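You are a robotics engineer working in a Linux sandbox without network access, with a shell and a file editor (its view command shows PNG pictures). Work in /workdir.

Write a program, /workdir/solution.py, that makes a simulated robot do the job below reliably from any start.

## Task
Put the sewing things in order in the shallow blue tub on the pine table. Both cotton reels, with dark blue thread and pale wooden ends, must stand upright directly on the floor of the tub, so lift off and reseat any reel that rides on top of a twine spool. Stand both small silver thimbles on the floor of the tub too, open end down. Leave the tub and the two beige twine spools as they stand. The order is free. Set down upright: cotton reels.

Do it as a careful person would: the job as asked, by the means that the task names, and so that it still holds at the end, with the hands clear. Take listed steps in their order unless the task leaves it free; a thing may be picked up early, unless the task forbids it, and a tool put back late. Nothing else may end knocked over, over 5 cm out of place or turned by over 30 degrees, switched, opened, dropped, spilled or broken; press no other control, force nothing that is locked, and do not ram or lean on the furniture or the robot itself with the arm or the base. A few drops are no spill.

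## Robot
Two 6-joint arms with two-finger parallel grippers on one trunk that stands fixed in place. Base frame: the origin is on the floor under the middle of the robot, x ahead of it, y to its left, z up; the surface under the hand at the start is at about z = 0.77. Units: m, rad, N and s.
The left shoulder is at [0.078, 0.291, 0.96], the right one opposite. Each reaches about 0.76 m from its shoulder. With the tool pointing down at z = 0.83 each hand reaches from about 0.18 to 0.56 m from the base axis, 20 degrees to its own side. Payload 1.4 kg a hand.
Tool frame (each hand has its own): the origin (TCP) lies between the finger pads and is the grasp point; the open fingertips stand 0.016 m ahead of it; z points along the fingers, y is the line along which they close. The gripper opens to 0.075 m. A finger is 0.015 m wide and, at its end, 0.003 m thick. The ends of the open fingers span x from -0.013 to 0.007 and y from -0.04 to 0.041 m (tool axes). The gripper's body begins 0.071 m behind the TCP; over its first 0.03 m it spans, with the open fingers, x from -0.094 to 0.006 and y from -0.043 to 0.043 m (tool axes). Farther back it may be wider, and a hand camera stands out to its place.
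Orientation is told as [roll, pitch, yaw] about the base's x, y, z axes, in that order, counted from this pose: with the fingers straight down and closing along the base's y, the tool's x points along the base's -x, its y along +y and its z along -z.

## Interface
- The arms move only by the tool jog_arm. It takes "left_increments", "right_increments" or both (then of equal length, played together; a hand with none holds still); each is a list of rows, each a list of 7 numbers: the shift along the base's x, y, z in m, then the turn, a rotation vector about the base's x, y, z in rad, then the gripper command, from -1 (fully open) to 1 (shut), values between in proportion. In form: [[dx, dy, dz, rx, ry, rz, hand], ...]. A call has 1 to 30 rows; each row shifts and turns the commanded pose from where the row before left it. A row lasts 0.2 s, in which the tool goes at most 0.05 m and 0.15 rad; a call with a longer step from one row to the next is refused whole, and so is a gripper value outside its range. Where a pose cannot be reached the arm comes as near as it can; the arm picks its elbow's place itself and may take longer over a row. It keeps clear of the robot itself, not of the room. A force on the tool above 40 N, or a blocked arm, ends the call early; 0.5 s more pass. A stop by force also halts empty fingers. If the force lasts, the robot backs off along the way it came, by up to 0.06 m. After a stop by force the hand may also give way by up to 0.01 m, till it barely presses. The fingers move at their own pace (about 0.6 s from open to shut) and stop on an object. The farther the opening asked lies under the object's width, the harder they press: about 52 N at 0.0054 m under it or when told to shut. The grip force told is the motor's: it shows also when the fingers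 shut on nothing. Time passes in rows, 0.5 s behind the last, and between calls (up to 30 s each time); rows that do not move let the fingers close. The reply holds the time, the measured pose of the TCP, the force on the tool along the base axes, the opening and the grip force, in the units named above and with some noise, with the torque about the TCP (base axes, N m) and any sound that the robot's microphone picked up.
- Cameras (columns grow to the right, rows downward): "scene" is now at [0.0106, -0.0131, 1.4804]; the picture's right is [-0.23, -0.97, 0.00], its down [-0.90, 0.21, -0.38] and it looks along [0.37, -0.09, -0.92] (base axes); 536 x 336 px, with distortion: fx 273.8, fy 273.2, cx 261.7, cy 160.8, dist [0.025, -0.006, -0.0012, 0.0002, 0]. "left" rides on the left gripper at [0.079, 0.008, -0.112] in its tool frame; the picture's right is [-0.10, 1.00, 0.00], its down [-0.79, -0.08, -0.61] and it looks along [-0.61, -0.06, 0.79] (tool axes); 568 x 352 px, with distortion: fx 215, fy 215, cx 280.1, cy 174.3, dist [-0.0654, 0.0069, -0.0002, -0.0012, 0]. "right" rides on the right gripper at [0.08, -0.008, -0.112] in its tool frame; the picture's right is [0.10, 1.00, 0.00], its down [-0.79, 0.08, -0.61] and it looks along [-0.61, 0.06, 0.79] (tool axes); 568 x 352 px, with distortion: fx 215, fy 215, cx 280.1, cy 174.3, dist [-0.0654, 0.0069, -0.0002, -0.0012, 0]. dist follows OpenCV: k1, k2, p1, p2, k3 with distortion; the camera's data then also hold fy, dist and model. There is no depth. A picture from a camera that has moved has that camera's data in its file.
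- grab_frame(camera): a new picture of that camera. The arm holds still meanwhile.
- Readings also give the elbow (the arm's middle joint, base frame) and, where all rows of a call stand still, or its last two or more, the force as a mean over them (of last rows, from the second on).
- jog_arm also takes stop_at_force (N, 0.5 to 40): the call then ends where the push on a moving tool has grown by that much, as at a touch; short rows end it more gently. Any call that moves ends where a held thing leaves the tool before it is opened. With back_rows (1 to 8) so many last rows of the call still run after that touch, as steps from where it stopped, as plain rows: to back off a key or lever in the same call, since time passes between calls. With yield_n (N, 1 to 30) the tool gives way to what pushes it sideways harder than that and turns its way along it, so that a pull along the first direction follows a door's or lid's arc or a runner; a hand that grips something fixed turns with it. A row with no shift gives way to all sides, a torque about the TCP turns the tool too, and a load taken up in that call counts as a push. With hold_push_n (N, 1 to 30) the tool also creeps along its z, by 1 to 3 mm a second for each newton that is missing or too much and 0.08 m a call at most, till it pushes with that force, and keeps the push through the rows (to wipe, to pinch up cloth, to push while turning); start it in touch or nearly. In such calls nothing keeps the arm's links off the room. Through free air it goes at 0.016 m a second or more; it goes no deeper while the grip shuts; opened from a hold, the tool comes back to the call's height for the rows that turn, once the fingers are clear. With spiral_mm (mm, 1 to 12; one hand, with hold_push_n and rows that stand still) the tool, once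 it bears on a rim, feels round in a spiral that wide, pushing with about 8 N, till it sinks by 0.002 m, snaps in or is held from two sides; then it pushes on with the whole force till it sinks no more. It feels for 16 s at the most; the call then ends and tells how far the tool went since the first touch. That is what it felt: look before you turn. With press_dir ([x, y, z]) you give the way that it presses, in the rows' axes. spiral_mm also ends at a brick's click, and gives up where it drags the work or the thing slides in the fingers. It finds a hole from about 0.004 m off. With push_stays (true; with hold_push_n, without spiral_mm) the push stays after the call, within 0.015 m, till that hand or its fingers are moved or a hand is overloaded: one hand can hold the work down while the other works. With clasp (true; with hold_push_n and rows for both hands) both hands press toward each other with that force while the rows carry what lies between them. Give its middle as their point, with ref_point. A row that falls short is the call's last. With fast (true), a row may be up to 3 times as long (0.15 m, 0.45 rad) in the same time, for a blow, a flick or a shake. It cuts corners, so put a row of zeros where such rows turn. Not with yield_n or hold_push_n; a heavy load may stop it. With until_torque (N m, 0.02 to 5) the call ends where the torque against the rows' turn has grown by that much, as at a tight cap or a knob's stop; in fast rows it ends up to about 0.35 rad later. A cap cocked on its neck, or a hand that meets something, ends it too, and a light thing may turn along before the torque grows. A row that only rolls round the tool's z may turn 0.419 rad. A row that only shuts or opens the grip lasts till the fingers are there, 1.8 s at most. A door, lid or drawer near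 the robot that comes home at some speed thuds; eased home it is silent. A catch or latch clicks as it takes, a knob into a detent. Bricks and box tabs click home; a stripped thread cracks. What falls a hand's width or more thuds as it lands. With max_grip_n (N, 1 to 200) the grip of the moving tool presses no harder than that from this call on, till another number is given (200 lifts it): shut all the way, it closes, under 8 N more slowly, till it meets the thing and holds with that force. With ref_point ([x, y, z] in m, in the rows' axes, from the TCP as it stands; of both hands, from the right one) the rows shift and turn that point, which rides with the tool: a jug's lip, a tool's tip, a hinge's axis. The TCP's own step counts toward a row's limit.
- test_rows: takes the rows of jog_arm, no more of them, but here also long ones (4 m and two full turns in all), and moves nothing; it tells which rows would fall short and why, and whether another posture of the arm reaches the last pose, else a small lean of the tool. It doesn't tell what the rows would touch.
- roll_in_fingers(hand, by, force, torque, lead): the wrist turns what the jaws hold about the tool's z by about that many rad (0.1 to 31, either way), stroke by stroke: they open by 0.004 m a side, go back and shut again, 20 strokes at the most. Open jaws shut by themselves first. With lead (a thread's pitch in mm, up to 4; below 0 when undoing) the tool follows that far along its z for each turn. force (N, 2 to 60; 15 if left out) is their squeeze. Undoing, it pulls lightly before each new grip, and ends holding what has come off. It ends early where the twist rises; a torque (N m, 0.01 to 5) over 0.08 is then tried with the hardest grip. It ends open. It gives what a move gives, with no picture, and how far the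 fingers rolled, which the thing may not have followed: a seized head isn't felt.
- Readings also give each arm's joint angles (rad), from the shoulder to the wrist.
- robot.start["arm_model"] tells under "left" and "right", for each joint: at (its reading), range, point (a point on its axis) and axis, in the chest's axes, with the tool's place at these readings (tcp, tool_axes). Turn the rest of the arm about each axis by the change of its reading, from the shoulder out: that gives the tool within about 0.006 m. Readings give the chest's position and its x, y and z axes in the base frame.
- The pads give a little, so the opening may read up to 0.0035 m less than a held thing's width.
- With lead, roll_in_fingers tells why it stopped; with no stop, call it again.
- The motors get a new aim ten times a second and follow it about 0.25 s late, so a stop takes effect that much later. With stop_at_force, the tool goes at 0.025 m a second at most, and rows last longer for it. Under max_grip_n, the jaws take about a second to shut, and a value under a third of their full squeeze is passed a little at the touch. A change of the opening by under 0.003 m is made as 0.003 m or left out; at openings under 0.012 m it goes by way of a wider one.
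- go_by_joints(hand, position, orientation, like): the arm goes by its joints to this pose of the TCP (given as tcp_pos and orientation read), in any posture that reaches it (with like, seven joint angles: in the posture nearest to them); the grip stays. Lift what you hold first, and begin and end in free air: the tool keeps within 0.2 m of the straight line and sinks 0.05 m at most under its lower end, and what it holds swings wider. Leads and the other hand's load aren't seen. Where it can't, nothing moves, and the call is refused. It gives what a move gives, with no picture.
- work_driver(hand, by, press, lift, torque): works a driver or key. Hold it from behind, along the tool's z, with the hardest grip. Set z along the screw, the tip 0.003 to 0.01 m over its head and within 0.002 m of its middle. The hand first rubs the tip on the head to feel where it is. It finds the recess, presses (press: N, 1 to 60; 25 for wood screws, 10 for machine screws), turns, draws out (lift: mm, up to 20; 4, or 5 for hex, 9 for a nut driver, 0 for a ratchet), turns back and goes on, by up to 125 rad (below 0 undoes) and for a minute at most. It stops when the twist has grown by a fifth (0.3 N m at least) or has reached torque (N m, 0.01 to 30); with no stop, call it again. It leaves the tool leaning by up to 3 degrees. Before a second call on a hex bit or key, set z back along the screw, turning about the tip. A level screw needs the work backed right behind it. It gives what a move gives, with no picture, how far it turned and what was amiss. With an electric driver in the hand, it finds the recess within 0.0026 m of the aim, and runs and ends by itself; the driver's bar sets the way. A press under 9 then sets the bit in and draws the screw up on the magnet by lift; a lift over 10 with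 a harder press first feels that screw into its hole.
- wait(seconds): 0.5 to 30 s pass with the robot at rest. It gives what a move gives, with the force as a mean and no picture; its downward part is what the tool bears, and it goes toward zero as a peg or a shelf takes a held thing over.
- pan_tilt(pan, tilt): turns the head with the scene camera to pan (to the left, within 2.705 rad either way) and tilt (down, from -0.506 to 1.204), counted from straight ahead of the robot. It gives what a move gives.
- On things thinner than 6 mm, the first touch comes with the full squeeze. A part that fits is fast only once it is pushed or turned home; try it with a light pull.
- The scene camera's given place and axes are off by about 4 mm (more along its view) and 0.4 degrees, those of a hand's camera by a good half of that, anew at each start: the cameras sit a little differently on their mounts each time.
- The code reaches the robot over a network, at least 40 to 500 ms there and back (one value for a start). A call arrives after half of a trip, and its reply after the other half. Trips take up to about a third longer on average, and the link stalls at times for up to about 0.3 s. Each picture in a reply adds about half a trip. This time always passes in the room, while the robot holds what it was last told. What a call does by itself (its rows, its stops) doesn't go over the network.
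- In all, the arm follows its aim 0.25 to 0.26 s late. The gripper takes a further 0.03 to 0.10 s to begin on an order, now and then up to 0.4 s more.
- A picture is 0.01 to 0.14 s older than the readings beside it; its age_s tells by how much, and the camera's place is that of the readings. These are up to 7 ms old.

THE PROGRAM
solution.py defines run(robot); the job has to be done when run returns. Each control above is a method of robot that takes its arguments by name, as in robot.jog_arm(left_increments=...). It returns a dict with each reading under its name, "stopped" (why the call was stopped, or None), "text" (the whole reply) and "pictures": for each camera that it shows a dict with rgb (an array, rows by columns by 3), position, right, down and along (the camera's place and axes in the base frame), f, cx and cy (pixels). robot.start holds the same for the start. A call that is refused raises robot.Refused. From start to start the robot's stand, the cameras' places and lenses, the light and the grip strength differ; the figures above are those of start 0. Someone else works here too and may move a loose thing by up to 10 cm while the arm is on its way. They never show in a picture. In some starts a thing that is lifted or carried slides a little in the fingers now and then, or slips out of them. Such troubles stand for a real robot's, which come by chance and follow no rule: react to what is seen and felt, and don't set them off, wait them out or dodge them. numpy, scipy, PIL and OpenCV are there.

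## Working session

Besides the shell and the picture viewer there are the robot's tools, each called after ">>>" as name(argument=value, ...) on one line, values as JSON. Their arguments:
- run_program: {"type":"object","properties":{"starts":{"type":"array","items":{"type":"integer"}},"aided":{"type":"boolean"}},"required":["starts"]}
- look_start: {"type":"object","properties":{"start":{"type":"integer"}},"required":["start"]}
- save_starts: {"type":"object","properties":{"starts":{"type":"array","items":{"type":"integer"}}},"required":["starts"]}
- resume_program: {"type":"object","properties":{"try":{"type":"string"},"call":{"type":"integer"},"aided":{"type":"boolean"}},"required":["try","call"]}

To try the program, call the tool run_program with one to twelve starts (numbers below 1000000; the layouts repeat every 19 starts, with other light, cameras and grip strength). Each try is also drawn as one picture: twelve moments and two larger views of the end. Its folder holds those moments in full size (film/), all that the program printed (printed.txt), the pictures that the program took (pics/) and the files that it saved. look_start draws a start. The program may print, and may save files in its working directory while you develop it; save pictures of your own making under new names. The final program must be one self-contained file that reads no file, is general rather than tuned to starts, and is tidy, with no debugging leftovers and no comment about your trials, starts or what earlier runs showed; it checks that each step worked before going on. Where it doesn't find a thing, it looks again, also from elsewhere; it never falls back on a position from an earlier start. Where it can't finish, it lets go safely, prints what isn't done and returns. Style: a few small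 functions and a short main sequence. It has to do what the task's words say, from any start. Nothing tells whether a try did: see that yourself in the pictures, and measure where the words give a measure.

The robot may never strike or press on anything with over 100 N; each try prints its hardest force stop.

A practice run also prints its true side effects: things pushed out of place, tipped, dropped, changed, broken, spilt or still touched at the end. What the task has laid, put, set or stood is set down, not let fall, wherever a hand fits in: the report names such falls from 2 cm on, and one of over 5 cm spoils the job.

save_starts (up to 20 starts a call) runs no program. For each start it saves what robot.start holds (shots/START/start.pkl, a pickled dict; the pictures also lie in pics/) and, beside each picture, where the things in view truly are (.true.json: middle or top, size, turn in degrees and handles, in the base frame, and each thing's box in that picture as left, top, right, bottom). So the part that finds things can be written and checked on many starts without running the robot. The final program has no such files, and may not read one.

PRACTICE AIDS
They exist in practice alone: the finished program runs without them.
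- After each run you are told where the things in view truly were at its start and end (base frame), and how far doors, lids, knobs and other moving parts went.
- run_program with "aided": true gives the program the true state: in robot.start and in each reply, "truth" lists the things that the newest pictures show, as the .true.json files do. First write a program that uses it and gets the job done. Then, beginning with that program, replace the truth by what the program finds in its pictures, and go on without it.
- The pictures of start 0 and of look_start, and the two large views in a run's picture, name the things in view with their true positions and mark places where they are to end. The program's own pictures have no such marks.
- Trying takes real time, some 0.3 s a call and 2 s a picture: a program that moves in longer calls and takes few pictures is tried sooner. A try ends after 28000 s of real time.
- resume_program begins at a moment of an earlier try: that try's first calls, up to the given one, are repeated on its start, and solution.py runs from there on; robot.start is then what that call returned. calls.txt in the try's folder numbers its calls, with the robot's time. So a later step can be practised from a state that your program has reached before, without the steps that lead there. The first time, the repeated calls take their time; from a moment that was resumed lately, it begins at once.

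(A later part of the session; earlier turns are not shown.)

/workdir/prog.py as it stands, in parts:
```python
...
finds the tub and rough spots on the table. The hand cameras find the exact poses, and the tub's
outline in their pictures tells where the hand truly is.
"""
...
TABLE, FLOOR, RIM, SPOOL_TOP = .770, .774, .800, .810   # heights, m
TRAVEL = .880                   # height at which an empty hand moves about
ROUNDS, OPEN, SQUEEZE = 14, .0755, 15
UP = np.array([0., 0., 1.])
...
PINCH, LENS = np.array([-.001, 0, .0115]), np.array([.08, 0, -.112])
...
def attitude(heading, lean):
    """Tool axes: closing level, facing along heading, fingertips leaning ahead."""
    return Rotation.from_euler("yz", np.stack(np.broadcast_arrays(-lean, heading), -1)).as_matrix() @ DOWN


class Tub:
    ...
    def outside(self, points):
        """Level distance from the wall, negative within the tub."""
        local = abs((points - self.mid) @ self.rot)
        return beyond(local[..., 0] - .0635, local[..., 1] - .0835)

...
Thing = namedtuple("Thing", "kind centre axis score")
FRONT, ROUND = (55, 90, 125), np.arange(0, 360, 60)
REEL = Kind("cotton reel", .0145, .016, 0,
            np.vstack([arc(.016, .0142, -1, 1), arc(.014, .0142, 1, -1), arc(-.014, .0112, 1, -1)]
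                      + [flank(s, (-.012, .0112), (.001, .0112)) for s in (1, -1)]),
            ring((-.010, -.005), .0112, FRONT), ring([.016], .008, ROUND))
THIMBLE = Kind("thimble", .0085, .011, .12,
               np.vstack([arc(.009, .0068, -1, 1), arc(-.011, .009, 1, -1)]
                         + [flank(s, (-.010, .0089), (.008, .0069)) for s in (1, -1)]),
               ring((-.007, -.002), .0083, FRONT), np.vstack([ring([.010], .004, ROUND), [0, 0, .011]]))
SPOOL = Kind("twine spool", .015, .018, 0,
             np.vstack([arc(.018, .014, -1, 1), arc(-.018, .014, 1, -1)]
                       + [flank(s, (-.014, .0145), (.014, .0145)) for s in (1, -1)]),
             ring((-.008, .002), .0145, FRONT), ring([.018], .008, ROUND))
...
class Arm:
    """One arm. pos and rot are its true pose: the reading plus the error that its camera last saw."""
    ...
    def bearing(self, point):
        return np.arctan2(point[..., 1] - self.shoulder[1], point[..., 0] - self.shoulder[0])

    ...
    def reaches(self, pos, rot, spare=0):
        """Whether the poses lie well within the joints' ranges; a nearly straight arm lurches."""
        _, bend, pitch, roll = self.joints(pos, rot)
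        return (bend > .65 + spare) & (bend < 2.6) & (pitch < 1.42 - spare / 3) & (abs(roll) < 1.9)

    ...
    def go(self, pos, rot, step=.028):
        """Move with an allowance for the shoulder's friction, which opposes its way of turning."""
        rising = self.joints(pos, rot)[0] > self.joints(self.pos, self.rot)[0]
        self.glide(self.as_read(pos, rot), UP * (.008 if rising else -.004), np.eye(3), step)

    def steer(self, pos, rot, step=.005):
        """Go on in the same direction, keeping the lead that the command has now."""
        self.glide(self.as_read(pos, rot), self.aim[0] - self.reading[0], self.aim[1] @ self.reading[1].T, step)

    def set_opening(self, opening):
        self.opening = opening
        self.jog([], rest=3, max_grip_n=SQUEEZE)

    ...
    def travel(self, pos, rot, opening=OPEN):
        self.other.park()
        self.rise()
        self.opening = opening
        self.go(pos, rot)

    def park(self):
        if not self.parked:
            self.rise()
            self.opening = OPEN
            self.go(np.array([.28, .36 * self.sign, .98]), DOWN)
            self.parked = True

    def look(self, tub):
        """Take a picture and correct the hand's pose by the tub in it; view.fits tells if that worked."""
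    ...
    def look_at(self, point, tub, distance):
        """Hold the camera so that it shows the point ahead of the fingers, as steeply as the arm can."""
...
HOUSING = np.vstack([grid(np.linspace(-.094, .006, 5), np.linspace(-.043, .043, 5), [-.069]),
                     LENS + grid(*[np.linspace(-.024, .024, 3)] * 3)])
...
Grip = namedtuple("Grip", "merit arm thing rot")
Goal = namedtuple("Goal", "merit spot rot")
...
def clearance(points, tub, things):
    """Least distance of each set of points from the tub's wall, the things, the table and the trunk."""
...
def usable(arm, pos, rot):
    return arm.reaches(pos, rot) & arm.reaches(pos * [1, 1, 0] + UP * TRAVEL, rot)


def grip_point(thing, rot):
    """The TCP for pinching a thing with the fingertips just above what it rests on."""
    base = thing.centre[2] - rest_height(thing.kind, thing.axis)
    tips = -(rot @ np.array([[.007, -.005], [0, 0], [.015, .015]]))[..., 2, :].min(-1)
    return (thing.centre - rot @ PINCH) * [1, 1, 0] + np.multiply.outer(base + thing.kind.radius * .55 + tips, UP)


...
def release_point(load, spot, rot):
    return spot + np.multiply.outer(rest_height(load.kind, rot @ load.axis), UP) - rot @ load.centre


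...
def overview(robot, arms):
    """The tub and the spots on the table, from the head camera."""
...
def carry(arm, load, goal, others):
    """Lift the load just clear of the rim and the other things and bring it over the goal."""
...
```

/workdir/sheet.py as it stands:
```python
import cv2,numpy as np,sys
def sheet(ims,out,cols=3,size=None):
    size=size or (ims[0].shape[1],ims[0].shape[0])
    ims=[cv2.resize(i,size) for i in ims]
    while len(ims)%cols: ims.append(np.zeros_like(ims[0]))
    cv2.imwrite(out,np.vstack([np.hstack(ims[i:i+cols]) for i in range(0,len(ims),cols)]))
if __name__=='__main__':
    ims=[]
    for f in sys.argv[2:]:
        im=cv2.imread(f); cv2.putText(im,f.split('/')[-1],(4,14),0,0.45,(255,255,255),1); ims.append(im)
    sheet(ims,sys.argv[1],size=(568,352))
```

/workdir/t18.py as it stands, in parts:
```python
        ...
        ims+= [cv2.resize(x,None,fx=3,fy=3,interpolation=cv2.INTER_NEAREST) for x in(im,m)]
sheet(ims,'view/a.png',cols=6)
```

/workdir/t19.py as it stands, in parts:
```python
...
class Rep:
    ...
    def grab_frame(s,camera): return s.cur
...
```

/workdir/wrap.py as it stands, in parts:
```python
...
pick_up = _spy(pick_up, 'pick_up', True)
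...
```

```bash
cd /workdir; cat > story.py <<'E'
import pickle,numpy as np,sys
np.set_printoptions(suppress=True,precision=3,linewidth=220)
L=pickle.load(open(sys.argv[1]+'/log.pkl','rb'))
a,b=(int(sys.argv[2]),int(sys.argv[3])) if len(sys.argv)>3 else (0,99999)
jogs='j' in sys.argv[-1]
truth={};off=np.zeros(3);call=0;T=[];top=None;last=set()
def f(v,k=1000): return '('+','.join('%d'%round(x*k) for x in v)+')'
def th(t):
    ax=t['axis']; pose='up' if ax[2]>.9 else 'inv' if ax[2]<-.9 else 'lie%d'%np.degrees(np.arctan2(ax[1],ax[0]))
    c=t['centre']-off; same=[np.array(x['centre'])-c for x in T if x['name']==t['kind']]
    d=min(same,key=np.linalg.norm) if same else np.ones(3)
    tag=f(-d) if np.linalg.norm(d)<.012 else 'FALSE'+f(c)
    return '%s %s %.2f %s'%(t['kind'].split()[-1][:4],pose,t['score'],tag)
def att(R):
    return 'h%d l%d'%(np.degrees(np.arctan2(-R[0,1],R[1,1])),np.degrees(np.arcsin(np.cross(R[:,1],[0,0,1])@R[:,2])))
for i,(n,kw,r) in enumerate(L):
    if n not in('note','start'): call+=1
    show=a<=call<=b
    if n in('grab_frame','start') and 'truth' in r:
        T=[t for t in r['truth'] if 'centre' in t]; tops=[t for t in r['truth'] if 'top' in t and 'tub' in t['name']]
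        if tops: top=np.array(tops[0]['top'])
        cur=[(t['name'][:8],f(t['centre']),t.get('tilt')) for t in T if t['name'] in('cotton reel','thimble','twine spool','tablet tub')]
        new=[c for c in cur if c not in last]; last|=set(cur)
        if new and show and n!='start': print(call,'   TRUTH',new)
    if n=='jog_arm' and show:
        s='left' if 'left_increments' in kw else 'right'
        if jogs or r['stopped']: print(call,'  jog',s[0],r['time_s'],f(r[s+'_tcp_pos']),np.array(r[s+'_orientation']),'elb',r[s+'_joint angles'][3],'gap',r[s+'_finger_gap'],r['stopped'] or '')
    if n!='note': continue
    nm=kw['name'];A=kw['args']
    if nm=='locate_tub' and r: off=r['mid']-top*[1,1,0] if top is not None else off
    if not show: continue
    if nm=='locate_tub': print(call,'== ROUND tub off',f(off) if r else None)
    if nm=='table_spots': print(call,'spots',[f(s[:2]-off[:2]) for s in r])
    if nm=='find': print(call,'find %.1fs'%kw['cpu'],'fit' if A[0]['fits'] else 'NOFIT',' | '.join(th(t) for t in r))
    if nm=='best_grip': print(call,'grip %.1fs'%kw['cpu'],th(A[1]),r and (r['arm'],att(r['rot']),round(r['merit'],4)))
    if nm=='best_goal': print(call,'goal',r['spot'] is not None and (f(r['spot']-off),att(r['rot']),round(r['merit'],4)))
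    if nm=='refine': print(call,'  refine','fit' if A[0]['fits'] else 'NOFIT',th(r))
    if nm=='look' and jogs: print(call,'  look',r['fits'],f(A[0]['error'][:3]),np.degrees(A[0]['error'][3:]).round(1),'true tcp',f(A[0]['pos']-off))
    if nm=='pick_up': print(call,'  held',f(r['centre']),r['axis'])
    if nm=='check_hold': print(call,'  hold','fit' if A[2]['fits'] else 'NOFIT',f(r['centre']-A[1]['centre']),round(np.degrees(np.arccos(min(1,r['axis']@A[1]['axis'])))),'gap',A[0]['gap'])
E
python story.py runs/008_start0 | cut -c1-260
```

```text
4 == ROUND tub off (1,3,0)
4 spots ['(360,-120)', '(393,204)', '(495,204)']
8 find 2.3s fit spoo up 0.36 (0,1,0) | reel up 0.30 (0,-1,0) | thim lie-71 0.19 FALSE(414,-19,782)
13 find 2.4s fit spoo up 0.37 (-1,0,0) | reel up 0.28 (1,0,0)
13 grip 1.5s reel up 0.30 (0,-1,0) ('left', 'h-25 l14', np.float64(0.0788))
17   refine fit reel up 0.33 (1,0,0)
19   refine fit reel up 0.33 (0,0,0)
22   refine fit reel up 0.33 (1,0,0)
23   held (-6,0,5) [-0.249  0.    -0.969]
23 goal ('(478,78,774)', 'h-15 l14', np.float64(0.0785))
28    TRUTH [('cotton r', '(474,72,827)', 0)]
28   hold fit (0,0,-1) 2 gap 0.027
30    TRUTH [('cotton r', '(477,76,817)', 0)]
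30   hold fit (0,0,0) 2 gap 0.027
37    TRUTH [('cotton r', '(479,80,790)', 0)]
37 == ROUND tub off (1,3,0)
37 spots ['(360,-120)', '(393,204)', '(495,204)']
39 find 2.2s fit spoo up 0.36 (0,1,0) | spoo up 0.34 (1,0,0) | reel up 0.32 (0,-1,0)
42 find 2.3s fit reel up 0.35 (-1,-1,0) | spoo up 0.34 (-1,0,0) | spoo up 0.28 (1,0,0)
44 find 1.1s fit reel up 0.31 (0,0,0)
44 grip 1.1s reel up 0.31 (0,0,0) ('right', 'h15 l14', np.float64(0.0779))
47   refine fit reel up 0.26 (-1,0,0)
49   refine fit reel up 0.35 (-1,0,0)
52   refine fit reel up 0.40 (-1,0,0)
53   held (-3,0,7) [-0.256 -0.    -0.967]
53 goal ('(422,52,774)', 'h25 l14', np.float64(0.0779))
57    TRUTH [('cotton r', '(428,53,829)', 2)]
57   hold fit (0,0,0) 3 gap 0.0274
59    TRUTH [('cotton r', '(422,52,809)', 0)]
59   hold fit (0,0,1) 0 gap 0.0274
66    TRUTH [('cotton r', '(422,53,790)', 0)]
66 == ROUND tub off (1,3,0)
66 spots ['(393,204)', '(495,204)']
68 find 2.4s fit reel up 0.41 (0,0,0) | spoo up 0.36 (-1,0,0) | reel up 0.33 (1,0,0) | spoo up 0.28 (1,0,0)
71 find 2.2s fit spoo up 0.36 (0,0,0) | spoo up 0.33 (1,0,0) | reel up 0.32 (0,-1,0) | reel up 0.27 (1,-1,0)
73 find 1.1s fit thim up 0.31 (-1,1,0)
73 grip 1.2s thim up 0.31 (-1,1,0) ('left', 'h-5 l14', np.float64(0.0775))
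76   refine fit thim up 0.32 (-1,0,0)
78   refine fit thim up 0.31 (-2,0,0)
81   refine fit thim up 0.32 (-3,1,0)
82   held (-3,0,9) [-0.257  0.    -0.966]
82 goal ('(478,40,774)', 'h-95 l14', np.float64(0.0773))
86    TRUTH [('thimble', '(484,39,821)', 2)]
86   hold fit (0,0,0) 0 gap 0.0163
88    TRUTH [('thimble', '(480,39,811)', 1)]
88   hold fit (0,0,0) 0 gap 0.0163
95    TRUTH [('thimble', '(478,36,785)', 0)]
95 == ROUND tub off (1,3,0)
95 spots ['(495,204)']
97 find 2.3s fit reel up 0.38 (0,1,0) | reel up 0.33 (1,0,0) | spoo up 0.33 (-1,0,0) | thim lie34 0.27 (3,-1,-3) | spoo up 0.25 (2,0,0)
100 find 2.3s fit spoo up 0.35 (1,0,0) | spoo up 0.34 (1,0,0) | reel up 0.33 (0,0,0) | thim lie-29 0.32 (2,-1,-3) | reel up 0.26 (0,-1,0) | thim lie122 0.20 FALSE(491,25,782)
100 grip 1.2s thim lie-29 0.32 (2,-1,-3) ('left', 'h-29 l14', np.float64(0.0175))
103   refine fit thim lie-27 0.22 (1,-1,-3)
105   refine fit thim lie-31 0.22 (2,-1,-3)
108   refine fit thim lie-32 0.21 (4,-2,-3)
109   held (-6,0,11) [-0.932 -0.     0.363]
109 goal ('(422,90,774)', 'h-85 l19', np.float64(0.025))
114    TRUTH [('thimble', '(423,89,821)', 7)]
114   hold fit (0,0,0) 0 gap 0.017
116    TRUTH [('thimble', '(418,95,806)', 6)]
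116   hold fit (0,0,0) 0 gap 0.017
123    TRUTH [('thimble', '(418,96,785)', 0)]
123 == ROUND tub off (1,3,0)
123 spots ['(495,204)']
125 find 2.5s fit reel up 0.38 (0,0,0) | reel up 0.34 (0,0,0) | spoo up 0.33 (-1,0,0) | thim lie57 0.32 (2,0,-3) | spoo up 0.25 (1,0,0)
128 find 2.6s fit spoo up 0.36 (0,0,0) | reel up 0.33 (0,0,0) | spoo up 0.33 (1,0,0) | reel up 0.29 (1,-1,0) | thim lie-18 0.20 (0,0,-3) | thim lie107 0.19 FALSE(426,86,782)
128 grip 0.9s thim lie107 0.19 FALSE(426,86,782) ('left', 'h-72 l45', np.float64(0.0188))
131   refine fit thim lie73 0.04 FALSE(421,78,782)
135 == ROUND tub off (1,3,0)
135 spots ['(495,204)']
137 find 2.5s fit spoo up 0.35 (-1,0,0) | reel up 0.35 (-1,-1,0) | reel up 0.34 (1,0,0) | thim lie58 0.33 (2,0,-3) | spoo up 0.27 (2,0,0)
140 find 2.3s fit spoo up 0.37 (0,0,0) | reel up 0.33 (0,0,0) | spoo up 0.32 (0,1,0) | reel up 0.28 (0,-1,0) | thim lie105 0.18 FALSE(425,86,782) | thim lie-67 0.18 (2,5,-3)
140 grip 1.0s thim lie105 0.18 FALSE(425,86,782) ('left', 'h-74 l45', np.float64(0.0195))
143   refine fit thim lie63 0.13 FALSE(419,77,782)
145   refine fit thim lie29 0.12 FALSE(419,75,782)
148    TRUTH [('cotton r', '(479,81,790)', 0)]
148   refine fit thim lie-20 0.00 FALSE(411,66,782)
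154    TRUTH [('cotton r', '(478,81,790)', 0), ('cotton r', '(421,53,790)', 0), ('thimble', '(415,97,785)', 0), ('tablet t', '(449,41,785)', 0)]
154 == ROUND tub off (2,3,0)
154 spots ['(494,205)']
156    TRUTH [('twine sp', '(482,-11,792)', 0)]
156 find 2.6s fit reel up 0.39 (0,0,0) | thim up 0.35 (0,-1,0) | reel up 0.33 (1,1,0) | spoo up 0.32 (-2,0,0) | spoo up 0.29 (1,1,0)
159 find 2.6s fit spoo up 0.37 (0,0,0) | spoo up 0.32 (0,1,0) | reel up 0.32 (0,0,0) | reel up 0.27 (0,0,0) | thim lie-21 0.20 (-1,1,-3)
161 find 1.2s fit thim up 0.30 (0,0,0)
161 grip 0.9s thim up 0.30 (0,0,0) ('left', 'h-15 l14', np.float64(0.0783))
164   refine fit thim up 0.31 (-1,-1,0)
166   refine fit thim up 0.30 (0,-1,0)
169   refine fit thim up 0.27 (-1,-2,0)
170   held (0,0,7) [-0.267 -0.    -0.964]
170 goal ('(477,41,774)', 'h-85 l14', np.float64(0.0774))
174    TRUTH [('thimble', '(483,47,823)', 2)]
174   hold fit (0,0,0) 0 gap 0.0166
176    TRUTH [('thimble', '(478,38,807)', 2)]
176   hold fit (0,0,0) 0 gap 0.0166
183    TRUTH [('thimble', '(476,36,785)', 0)]
183 == ROUND tub off (2,2,0)
183 spots []
185 find 2.7s fit spoo up 0.36 (-1,1,0) | reel up 0.35 (0,0,0) | spoo up 0.33 (-1,2,0) | thim lie-26 0.28 (2,1,-3) | reel up 0.28 (1,0,0) | thim lie-18 0.20 (-1,0,-3) | thim lie102 0.19 (6,-9,-3) | thim lie113 0.19 FALSE(487,26,782)
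188 find 2.6s fit reel up 0.42 (0,0,0) | reel up 0.35 (0,1,0) | spoo up 0.35 (-2,0,0) | thim lie59 0.32 (1,1,-3) | thim lie33 0.30 (2,0,-3) | spoo up 0.27 (1,1,0)
188 grip 4.5s thim lie102 0.19 (6,-9,-3) ('left', 'h-77 l45', np.float64(0.0192))
192   refine fit thim lie82 0.09 FALSE(419,80,782)
196 == ROUND tub off (2,3,0)
196 spots []
198 find 2.6s fit spoo up 0.38 (0,0,0) | spoo up 0.33 (-1,2,0) | reel up 0.32 (0,0,0) | reel up 0.29 (0,0,0) | thim lie-32 0.29 (2,0,-3) | thim lie-21 0.21 (-1,0,-3) | thim lie105 0.19 (6,-9,-3) | thim lie111 0.18 FALSE(486,25,782)
201 find 2.3s fit reel up 0.39 (0,0,0) | spoo up 0.36 (-2,0,0) | thim lie58 0.34 (1,1,-3) | reel up 0.33 (1,1,0) | thim lie33 0.31 (2,0,-3) | spoo up 0.26 (1,1,0)
201 grip 4.2s thim lie105 0.19 (6,-9,-3) ('left', 'h-74 l45', np.float64(0.0202))
205   refine fit thim lie75 0.05 FALSE(419,79,782)
209 == ROUND tub off (2,3,0)
209 spots []
211 find 2.7s fit spoo up 0.36 (-1,1,0) | spoo up 0.34 (-1,1,0) | reel up 0.33 (0,-1,0) | thim lie-30 0.31 (2,0,-3) | reel up 0.29 (0,0,0) | thim lie-25 0.21 (-1,1,-3) | thim lie103 0.20 (6,-9,-3) | thim lie114 0.19 FALSE(487,25,782)
214 find 2.5s fit reel up 0.40 (0,0,0) | spoo up 0.36 (-2,0,0) | thim up 0.35 (0,-1,0) | reel up 0.34 (0,1,0) | thim lie32 0.31 (2,0,-3) | spoo up 0.26 (1,1,0)
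214 grip 0.5s thim lie-30 0.31 (2,0,-3) ('left', 'h-30 l14', np.float64(-0.0117))
218   refine fit thim lie-33 0.24 (1,0,-3)
220   refine fit thim lie-32 0.26 (1,0,-3)
223   refine fit thim lie-40 0.21 (1,-2,-3)
224   held (-1,0,12) [-0.928 -0.     0.372]
224 goal ('(358,277,770)', 'h-5 l20', np.float64(-0.0064))
228    TRUTH [('thimble', '(354,270,815)', 4)]
228   hold fit (1,0,2) 5 gap 0.0166
230    TRUTH [('thimble', '(354,276,806)', 4)]
230   hold fit (-1,0,-2) 3 gap 0.0166
237    TRUTH [('thimble', '(358,279,781)', 0)]
237 == ROUND tub off (2,3,0)
237 spots ['(359,286)']
239 find 2.4s fit reel up 0.39 (1,1,0) | spoo up 0.35 (-2,0,0) | reel up 0.35 (0,1,0) | thim up 0.33 (0,-1,0) | spoo up 0.25 (1,1,0)
242 find 2.1s fit spoo up 0.38 (-1,1,0) | reel up 0.33 (0,0,0) | spoo up 0.32 (0,1,0) | reel up 0.28 (1,0,0) | thim lie-29 0.20 (0,1,-3)
244 find 1.1s fit thim up 0.29 (-1,2,0)
244 grip 0.8s thim up 0.29 (-1,2,0) ('left', 'h-5 l10', np.float64(0.0798))
247   refine fit thim up 0.27 (-2,2,0)
249   refine fit thim up 0.28 (-3,2,0)
252   refine fit thim up 0.29 (-3,1,0)
253   held (-2,0,11) [-0.173  0.    -0.985]
253 goal ('(477,41,774)', 'h-85 l9', np.float64(0.0777))
257    TRUTH [('thimble', '(486,42,823)', 2)]
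257   hold fit (0,0,0) 0 gap 0.0159
259    TRUTH [('thimble', '(477,39,807)', 1)]
259   hold fit (0,0,0) 0 gap 0.0159
266    TRUTH [('thimble', '(479,36,785)', 0)]
266 == ROUND tub off (2,3,0)
266 spots []
268 find 2.6s fit spoo up 0.36 (0,0,0) | reel up 0.35 (0,0,0) | spoo up 0.32 (-2,3,0) | thim lie-29 0.31 (2,0,-3) | reel up 0.28 (0,0,0) | thim lie-21 0.20 (0,0,-3) | thim lie105 0.18 (7,-8,-3) | thim lie121 0.18 FALSE(492,26,782)
271 find 2.5s fit reel up 0.36 (0,1,0) | reel up 0.36 (0,1,0) | spoo up 0.35 (-2,0,0) | thim lie58 0.31 (1,2,-3) | spoo up 0.27 (1,1,0) | thim lie34 0.25 (3,1,-3)
271 grip 4.2s thim lie105 0.18 (7,-8,-3) ('left', 'h-74 l45', np.float64(0.0192))
275   refine fit thim lie81 0.05 FALSE(418,82,782)
279 == ROUND tub off (2,3,0)
279 spots []
281 find 2.6s fit spoo up 0.36 (0,0,0) | reel up 0.34 (0,0,0) | spoo up 0.33 (-1,3,0) | reel up 0.29 (1,0,0) | thim lie-27 0.29 (2,0,-3) | thim lie-16 0.19 (-1,0,-3)
284 find 2.5s fit reel up 0.37 (0,1,0) | reel up 0.35 (0,1,0) | spoo up 0.33 (-2,0,0) | thim lie57 0.31 (1,1,-3) | thim lie33 0.28 (2,1,-3) | spoo up 0.27 (1,1,0)
284 grip 0.4s thim lie-27 0.29 (2,0,-3) ('left', 'h-27 l14', np.float64(-0.0125))
288   refine fit thim lie-26 0.24 (1,0,-3)
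290   refine fit thim lie-42 0.22 (2,1,-3)
293   refine fit thim lie-33 0.22 (4,-1,-3)
294   held (-6,0,11) [-0.931 -0.     0.365]
294 goal ('(358,277,770)', 'h-5 l20', np.float64(-0.0062))
298    TRUTH [('thimble', '(354,271,815)', 4)]
298   hold fit (1,0,3) 10 gap 0.017
300    TRUTH [('thimble', '(353,276,810)', 4)]
300   hold fit (0,0,1) 5 gap 0.017
307    TRUTH [('thimble', '(357,280,781)', 0)]
307 == ROUND tub off (2,3,0)
307 spots ['(359,286)']
309 find 2.6s fit reel up 0.39 (0,1,0) | spoo up 0.35 (-2,0,0) | reel up 0.35 (0,1,0) | thim up 0.33 (0,-1,0) | spoo up 0.28 (0,1,0)
312 find 2.3s fit spoo up 0.36 (-1,0,0) | reel up 0.35 (0,0,0) | spoo up 0.31 (0,0,0) | reel up 0.29 (1,0,0) | thim lie-24 0.20 (0,0,-3)
314 find 1.2s fit thim up 0.30 (-1,1,0)
314 grip 1.0s thim up 0.30 (-1,1,0) ('left', 'h-65 l14', np.float64(0.0799))
317   refine NOFIT thim up 0.24 (-4,6,0)
319   refine NOFIT thim up 0.24 (-4,8,0)
322   refine NOFIT thim up 0.12 (-4,9,0)
323   held (-2,0,8) [-0.265 -0.    -0.964]
323 goal ('(477,41,774)', 'h-85 l14', np.float64(0.0775))
327    TRUTH [('thimble', '(486,38,824)', 3)]
327   hold fit (0,0,0) 0 gap 0.0155
329    TRUTH [('thimble', '(478,38,804)', 2)]
329   hold fit (0,0,0) 0 gap 0.0155
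```

```bash
cd /workdir; python story.py runs/008_start7 0 120 | cut -c1-260
```

```text
4 == ROUND tub off (-3,1,0)
4 spots ['(369,-173)', '(393,154)', '(495,154)']
8 find 2.3s fit spoo up 0.44 (-1,1,0)
13 find 2.5s fit spoo up 0.34 (1,1,0) | reel up 0.26 (-3,2,0) | thim lie89 0.20 FALSE(402,-60,782) | thim lie105 0.19 FALSE(418,-54,782)
13 grip 1.4s reel up 0.26 (-3,2,0) ('left', 'h-25 l19', np.float64(0.0776))
17   refine fit reel up 0.31 (-4,-1,0)
19   refine fit reel up 0.35 (-4,1,0)
22   refine fit reel up 0.33 (-4,1,0)
23   held (-1,0,8) [-0.347  0.    -0.938]
23 goal ('(478,28,774)', 'h-14 l19', np.float64(0.0786))
27    TRUTH [('cotton r', '(481,26,829)', 0)]
27   hold fit (0,0,-1) 2 gap 0.027
29    TRUTH [('cotton r', '(480,28,812)', 1)]
29   hold fit (0,0,0) 0 gap 0.027
36    TRUTH [('cotton r', '(481,29,790)', 0)]
36 == ROUND tub off (-3,1,0)
36 spots ['(369,-170)', '(393,154)', '(495,154)']
38 find 2.3s fit spoo up 0.43 (-2,1,0) | reel up 0.40 (-1,-2,0) | spoo up 0.32 (0,0,0) | thim lie-169 0.18 FALSE(400,-58,782)
41 find 2.3s fit reel up 0.44 (-2,1,0) | spoo up 0.40 (-1,0,0) | reel lie71 0.22 FALSE(498,56,788) | thim lie84 0.19 FALSE(402,-60,782)
41 grip 0.1s reel lie71 0.22 FALSE(498,56,788) ('left', 'h-108 l45', np.float64(0.0458))
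45   refine fit reel lie22 0.00 FALSE(490,47,788)
49 == ROUND tub off (-3,1,0)
49 spots ['(369,-170)', '(393,154)', '(495,154)']
51 find 2.3s fit spoo up 0.44 (-1,1,0) | reel up 0.40 (-1,-2,0) | spoo up 0.31 (-1,1,0)
54 find 2.2s fit reel up 0.41 (-2,0,0) | spoo up 0.37 (0,1,0) | thim lie102 0.20 FALSE(400,-60,782)
54 grip 0.0s thim lie102 0.20 FALSE(400,-60,782) None
56 find 1.1s fit reel up 0.22 (0,2,0)
56 grip 1.1s reel up 0.22 (0,2,0) ('right', 'h15 l14', np.float64(0.0782))
59    TRUTH [('cotton r', '(305,-205,786)', 0)]
59   refine fit reel up 0.00 FALSE(361,-177,786)
63 == ROUND tub off (-3,1,0)
63 spots ['(303,-206)', '(393,154)', '(495,154)']
65 find 2.3s fit spoo up 0.43 (-1,0,0) | reel up 0.41 (0,-2,0) | spoo up 0.32 (-1,0,0)
68 find 2.4s fit reel up 0.45 (-1,1,0) | spoo up 0.41 (-1,0,0) | spoo up 0.23 (0,0,0) | reel lie64 0.23 FALSE(499,56,788) | thim lie102 0.20 FALSE(401,-59,782)
68 grip 0.0s reel lie64 0.23 FALSE(499,56,788) ('right', 'h64 l35', np.float64(0.0168))
71   refine fit reel lie29 0.14 FALSE(498,61,788)
73   refine fit reel lie39 0.20 FALSE(499,56,788)
76    TRUTH [('cotton r', '(485,35,790)', 0), ('tablet t', '(454,-4,785)', 0), ('twine sp', '(485,-56,792)', 0), ('twine sp', '(421,-55,792)', 0)]
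76   refine fit reel lie39 0.17 FALSE(501,57,788)
80    TRUTH [('cotton r', '(483,34,790)', 0), ('twine sp', '(420,-57,792)', 0), ('twine sp', '(484,-57,792)', 0), ('tablet t', '(452,-5,785)', 0)]
80 == ROUND tub off (-4,1,0)
80 spots ['(305,-204)', '(392,153)', '(497,153)']
82 find 2.3s fit spoo up 0.41 (-1,1,0) | reel up 0.40 (0,-2,0) | spoo up 0.32 (0,0,0)
88 == ROUND tub off (-3,1,0)
88 spots ['(305,-204)', '(392,153)', '(497,153)']
90 find 2.2s fit spoo up 0.42 (0,0,0) | reel up 0.42 (0,-2,0) | spoo up 0.31 (-1,1,0)
93 find 2.3s fit reel up 0.43 (-2,0,0) | spoo up 0.35 (1,1,0) | thim lie91 0.24 FALSE(407,-56,782) | reel lie72 0.19 FALSE(500,64,788)
93 grip 0.1s reel lie72 0.19 FALSE(500,64,788) ('left', 'h-107 l45', np.float64(0.0451))
97   refine fit reel lie22 0.00 FALSE(491,55,788)
101 == ROUND tub off (-4,1,0)
101 spots ['(305,-204)', '(392,153)', '(497,153)']
103 find 2.2s fit spoo up 0.43 (-1,1,0) | reel up 0.40 (0,-2,0) | spoo up 0.31 (0,0,0)
106 find 2.4s fit reel up 0.44 (-2,0,0) | spoo up 0.38 (0,0,0) | thim lie-89 0.19 FALSE(405,-65,782) | thim lie87 0.19 FALSE(400,-51,782) | reel lie71 0.19 FALSE(501,62,788)
106 grip 0.1s reel lie71 0.19 FALSE(501,62,788) ('right', 'h71 l45', np.float64(0.0345))
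109   refine fit reel lie22 0.20 FALSE(499,69,788)
111   refine fit reel lie30 0.16 FALSE(503,77,788)
114    TRUTH [('cotton r', '(491,49,790)', 0), ('tablet t', '(458,12,785)', 0), ('twine sp', '(488,-42,792)', 0), ('twine sp', '(424,-39,792)', 0)]
114   refine fit reel lie-9 0.07 FALSE(509,79,788)
118    TRUTH [('cotton r', '(489,48,790)', 0), ('twine sp', '(423,-40,792)', 0), ('twine sp', '(487,-42,792)', 0), ('tablet t', '(457,11,785)', 0)]
118 == ROUND tub off (-3,1,0)
118 spots ['(304,-203)', '(394,154)', '(496,154)']
120 find 2.5s fit spoo up 0.41 (0,1,0) | reel up 0.40 (0,0,0) | spoo up 0.32 (0,0,0)
```

```bash
cd /workdir; cat > pics.py <<'E'
import pickle,numpy as np,sys,cv2
from sheet import sheet
def frames(run):
    L=pickle.load(open(run+'/log.pkl','rb')); call=0; out={}
    for n,kw,r in L:
        if n not in('note','start'): call+=1
        if n=='grab_frame': out[call]=r['pictures'][kw['camera']]['rgb'][:,:,::-1].copy()
    return out
if __name__=='__main__':
    ims=[];F=None;z=1
    for a in sys.argv[1:]:
        if a.startswith('runs'): F=frames(a)
        elif a.startswith('z'): z=float(a[1:])
        else:
            im=F[int(a)]
            if z>1:
                h,w=im.shape[:2]; im=cv2.resize(im[10:10+int(h/z),int(w/2-w/z/2):int(w/2+w/z/2)],(800,496),interpolation=cv2.INTER_CUBIC)
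            cv2.putText(im,a,(4,14),0,0.5,(255,255,255),1); ims.append(im)
    sheet(ims,'view/a.png',cols=2 if z>1 else 3)
E
python pics.py z2 runs/008_start0 13 97 185 188 runs/008_start7 8 68
```

```text
(no output)
```

View /workdir/view/a.png

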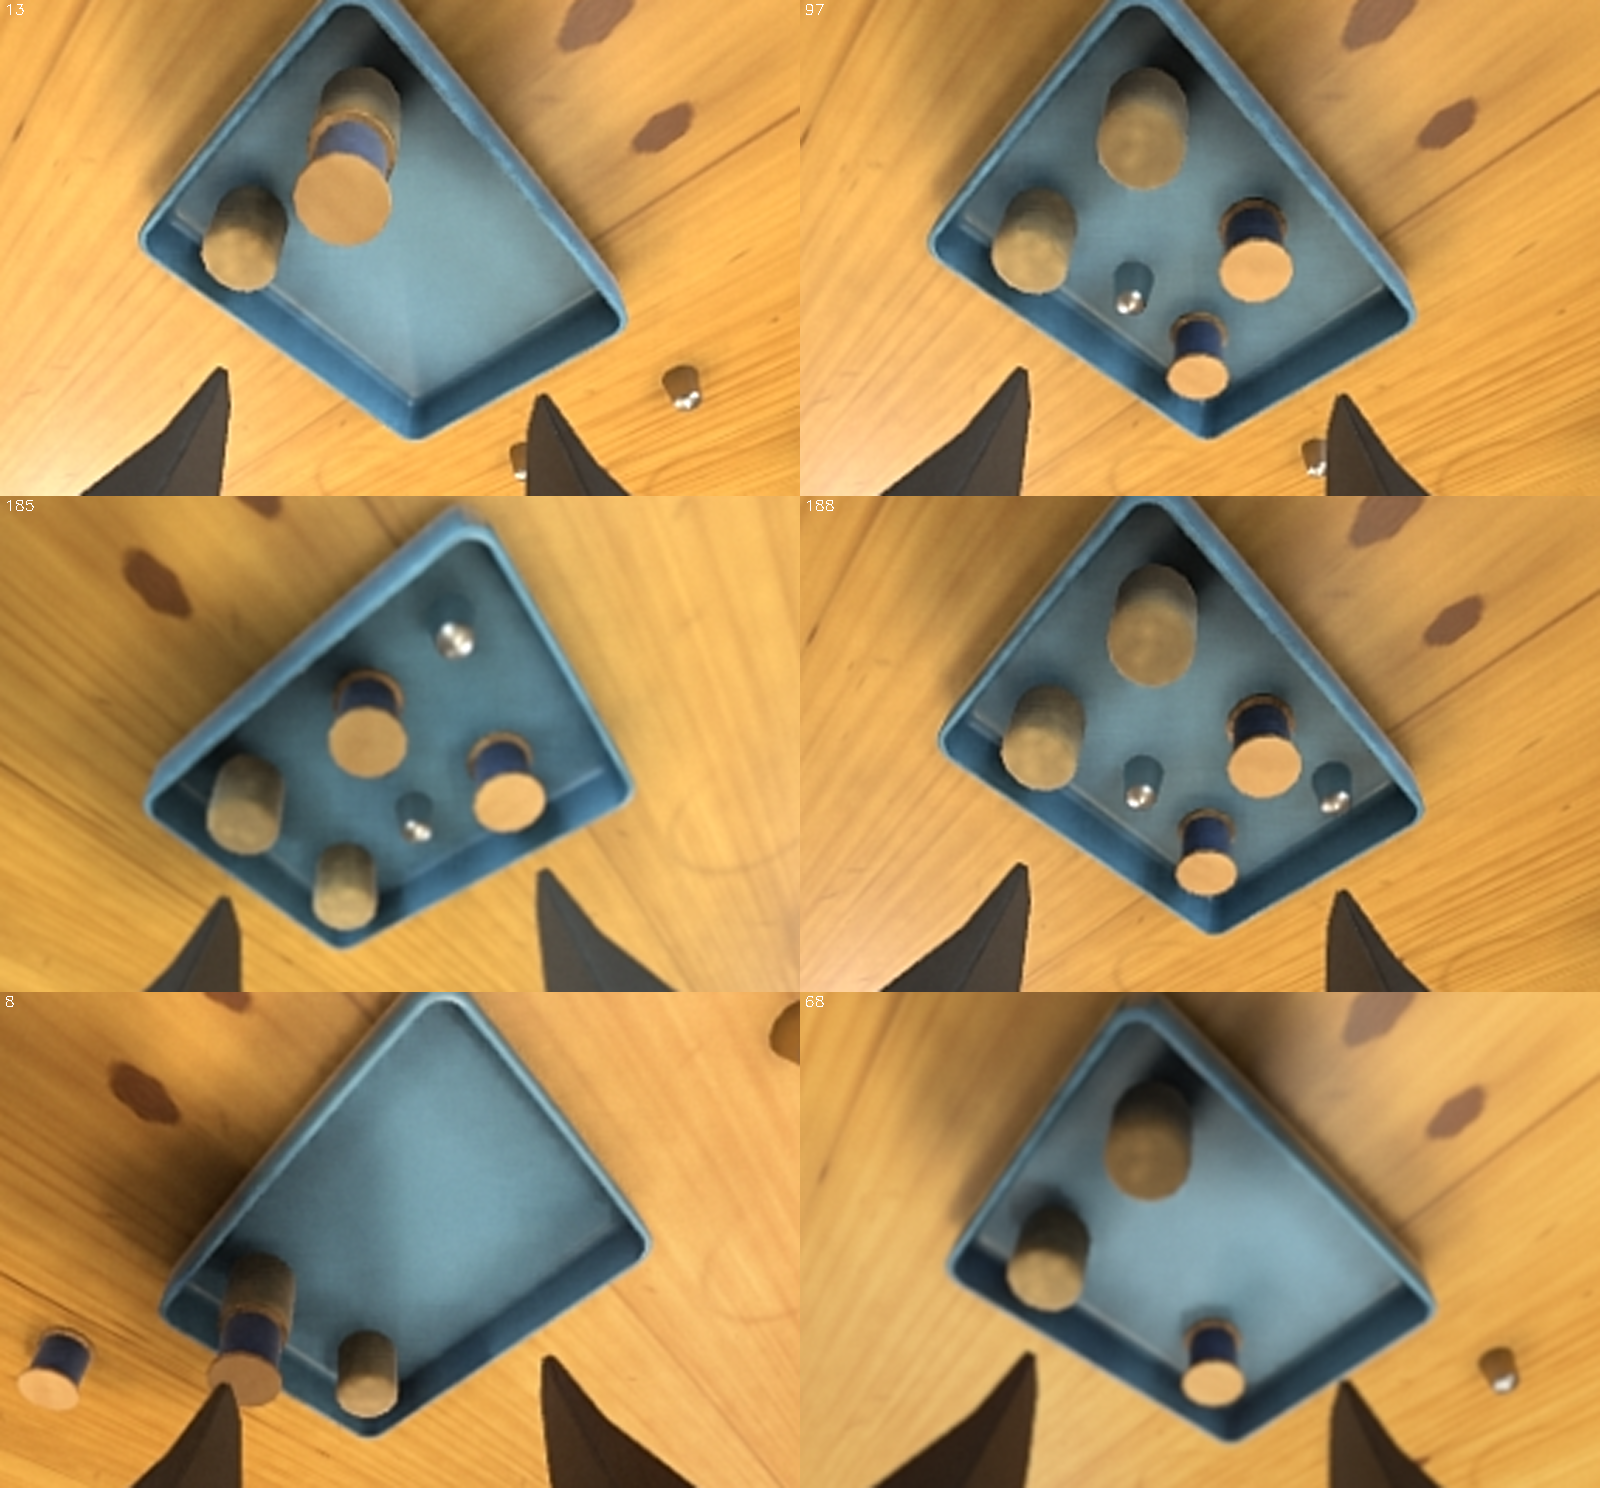

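```bash
cd /workdir; python - <<'E'
import pickle
L=pickle.load(open('runs/008_start0/log.pkl','rb'))
for n,kw,r in L:
    if n=='grab_frame':
        for t in r['truth']:
            if t.get('tilt',0)>=6 : print(t)
E
cat > collect.py <<'E'


# ---------------- data collection ----------------
def _truth(p, tub):
    r = p.grab_frame(camera='scene'); out = []
    top = [t for t in r['truth'] if 'top' in t and 'tub' in t['name']][0]['top']; off = (tub.mid - top) * [1, 1, 0]
    for t in r['truth']:
        for k in (REEL, THIMBLE, SPOOL):
            if t['name'] == k.name and 'centre' in t: out.append(Thing(k, np.array(t['centre']) + off, UP, .2))
    return out
def _views(arm, point, tub, dist, swings):
    ahead = LENS + dist * np.array([-.3, 0, .954])
    for swing in np.radians(swings):
        for lean in np.radians(np.arange(10, 41, 5)):
            rot = attitude(np.clip(arm.bearing(point) + swing, arm.headings.min(), arm.headings.max()), lean)
            pos = np.r_[point[:2], TABLE + .015] - rot @ ahead
            pos[2] = max(pos[2], TRAVEL)
            if arm.reaches(pos, rot) and clearance(pos + HOUSING @ rot.T, tub, []) > 0:
                arm.travel(pos, rot); arm.look(tub); break
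def _all(p, arms, tub):
    for a in arms: a.park()
    T = _truth(p, tub)
    for a in arms:
        _views(a, tub.mid, tub, .27, [-45, 0, 45])
        for t in T:
            if tub.outside(t.centre) > 0 and (t.centre[1] - tub.mid[1]) * a.sign > 0: _views(a, t.centre, tub, .23, [-40, 0, 40])
def _lay(arm, thing, tub, spot, h2, l1=-.1, l2=.9):
    for l in np.arange(l1, .5, .05):
        rot = attitude(np.clip(arm.bearing(thing.centre), -.5, .5), l)
        if usable(arm, grip_point(thing, rot), rot): break
    load = pick_up(Grip(0, arm, thing, rot), tub)
    goal = Goal(0, spot, attitude(h2, l + 1.0))
    carry(arm, load, goal, [])
    arm.go(release_point(load, goal.spot + UP * .03, goal.rot), goal.rot, step=.006)
    arm.look(tub)
    arm.steer(release_point(load, goal.spot + UP * .003, goal.rot), goal.rot)
    arm.set_opening(2 * load.kind.radius + .015)
def _run(p):
    arms = left, right = Arm(p, "left"), Arm(p, "right")
    left.other, right.other = right, left
    tub, spots = overview(p, arms); T = _truth(p, tub)
    for a in arms: a.look_at(tub.mid, tub, .29); a.look_at(tub.mid, tub, .27)
    _all(p, arms, tub)
    reels = sorted([t for t in T if t.kind is REEL], key=lambda t: -t.centre[2]); th = sorted([t for t in T if t.kind is THIMBLE], key=lambda t: t.centre[0])
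    for arm, thing, spot, h in ((right, reels[0], tub.mid + [0.0, -.2, TABLE], .3), (left, th[0], tub.mid + [-.08, .2, TABLE], -.2), (right, reels[1], tub.mid + [.025, .0, FLOOR], .2), (left, th[1], tub.mid + [.02, .045, FLOOR], -.2)):
        try: _lay(arm, thing, tub, spot, h)
        except Setback as e: print(e); arm.set_opening(OPEN)
    _all(p, arms, tub)
    for a in arms: a.park()
E
cat prog.py wrap.py collect.py > solution.py; python -c "import solution"
```

```text
{'name': 'thimble', 'centre': [0.423, 0.089, 0.821], 'size': [0.019, 0.019, 0.022], 'yaw': -56.0, 'tilt': 7, 'foot_top_z': [0.808, 0.833]}
{'name': 'thimble', 'centre': [0.418, 0.095, 0.806], 'size': [0.019, 0.019, 0.022], 'yaw': -57.0, 'tilt': 6, 'foot_top_z': [0.794, 0.818]}
```

>>> run_program(starts=[0,5,7], aided=true)

```text
start 0: the program ran to its end; ended at 246 s after 137 calls; force stops 0; side effects: cotton reel tipped; thimble tipped; thimble tipped; picture: runs/009_start0/film.png
truly, at the start (base frame, m): cotton reel middle [0.418, -0.012, 0.826], turned 90.0 degrees; tablet tub top [0.45, 0.04, 0.774], turned 90.0 degrees; cotton reel middle [0.37, -0.12, 0.786], turned 90.0 degrees; thimble middle [0.39, 0.2, 0.781], turned 90.0 degrees; thimble middle [0.49, 0.2, 0.781], turned 90.0 degrees; twine spool middle [0.418, -0.012, 0.792], turned 90.0 degrees; twine spool middle [0.482, -0.012, 0.792], turned 90.0 degrees; tablet tub middle [0.45, 0.04, 0.785], turned 90.0 degrees
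truly, at the end (base frame, m): cotton reel middle [0.44, -0.16, 0.785], turned 108.0 degrees; tablet tub top [0.45, 0.044, 0.774], turned 90.0 degrees; cotton reel middle [0.341, -0.072, 0.786], turned 93.0 degrees; thimble middle [0.362, 0.233, 0.778], turned 88.0 degrees; thimble middle [0.476, 0.089, 0.782], turned 89.0 degrees; tablet tub middle [0.45, 0.044, 0.785], turned 90.0 degrees; twine spool middle [0.418, -0.009, 0.792], turned 90.0 degrees; twine spool middle [0.482, -0.009, 0.792], turned 90.0 degrees
the cotton reel is no longer where it was

start 5: the program ran to its end; ended at 226 s after 141 calls; force stops 0; side effects: cotton reel tipped; cotton reel tipped; thimble tipped; thimble was dropped, not set down; thimble was let fall 5 cm into its place; picture: runs/009_start5/film.png
truly, at the start (base frame, m): cotton reel middle [0.368, -0.062, 0.826], turned 90.0 degrees; tablet tub top [0.4, -0.01, 0.774], turned 90.0 degrees; cotton reel middle [0.32, -0.17, 0.786], turned 90.0 degrees; thimble middle [0.34, 0.15, 0.781], turned 90.0 degrees; thimble middle [0.44, 0.15, 0.781], turned 90.0 degrees; twine spool middle [0.368, -0.062, 0.792], turned 90.0 degrees; twine spool middle [0.432, -0.062, 0.792], turned 90.0 degrees; tablet tub middle [0.4, -0.01, 0.785], turned 90.0 degrees
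truly, at the end (base frame, m): cotton reel middle [0.4, -0.208, 0.785], turned 110.0 degrees; tablet tub top [0.409, -0.009, 0.774], turned 89.0 degrees; cotton reel middle [0.427, -0.016, 0.789], turned 100.0 degrees; thimble middle [0.339, 0.179, 0.781], turned 105.0 degrees; thimble middle [0.426, 0.048, 0.782], turned 67.0 degrees; twine spool middle [0.376, -0.061, 0.792], turned 89.0 degrees; twine spool middle [0.441, -0.064, 0.792], turned 90.0 degrees; tablet tub middle [0.409, -0.009, 0.785], turned 89.0 degrees
the left arm stopped short

start 7: the program ran to its end; ended at 242 s after 131 calls; force stops 0; side effects: cotton reel tipped; cotton reel tipped; thimble tipped; thimble was let fall 3 cm into its place; picture: runs/009_start7/film.png
truly, at the start (base frame, m): cotton reel middle [0.418, -0.062, 0.826], turned 90.0 degrees; tablet tub top [0.45, -0.01, 0.774], turned 90.0 degrees; cotton reel middle [0.37, -0.17, 0.786], turned 90.0 degrees; thimble middle [0.39, 0.15, 0.781], turned 90.0 degrees; thimble middle [0.49, 0.15, 0.781], turned 90.0 degrees; twine spool middle [0.418, -0.062, 0.792], turned 90.0 degrees; twine spool middle [0.482, -0.062, 0.792], turned 90.0 degrees; tablet tub middle [0.45, -0.01, 0.785], turned 90.0 degrees
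truly, at the end (base frame, m): cotton reel middle [0.446, -0.204, 0.785], turned 106.0 degrees; tablet tub top [0.45, -0.01, 0.774], turned 90.0 degrees; cotton reel middle [0.468, -0.018, 0.789], turned 104.0 degrees; thimble middle [0.361, 0.056, 0.781], turned 90.0 degrees; thimble middle [0.458, 0.033, 0.782], turned 82.0 degrees; twine spool middle [0.418, -0.062, 0.792], turned 90.0 degrees; twine spool middle [0.482, -0.062, 0.792], turned 90.0 degrees; tablet tub middle [0.45, -0.01, 0.785], turned 90.0 degrees
the thimble is no longer where it was
```

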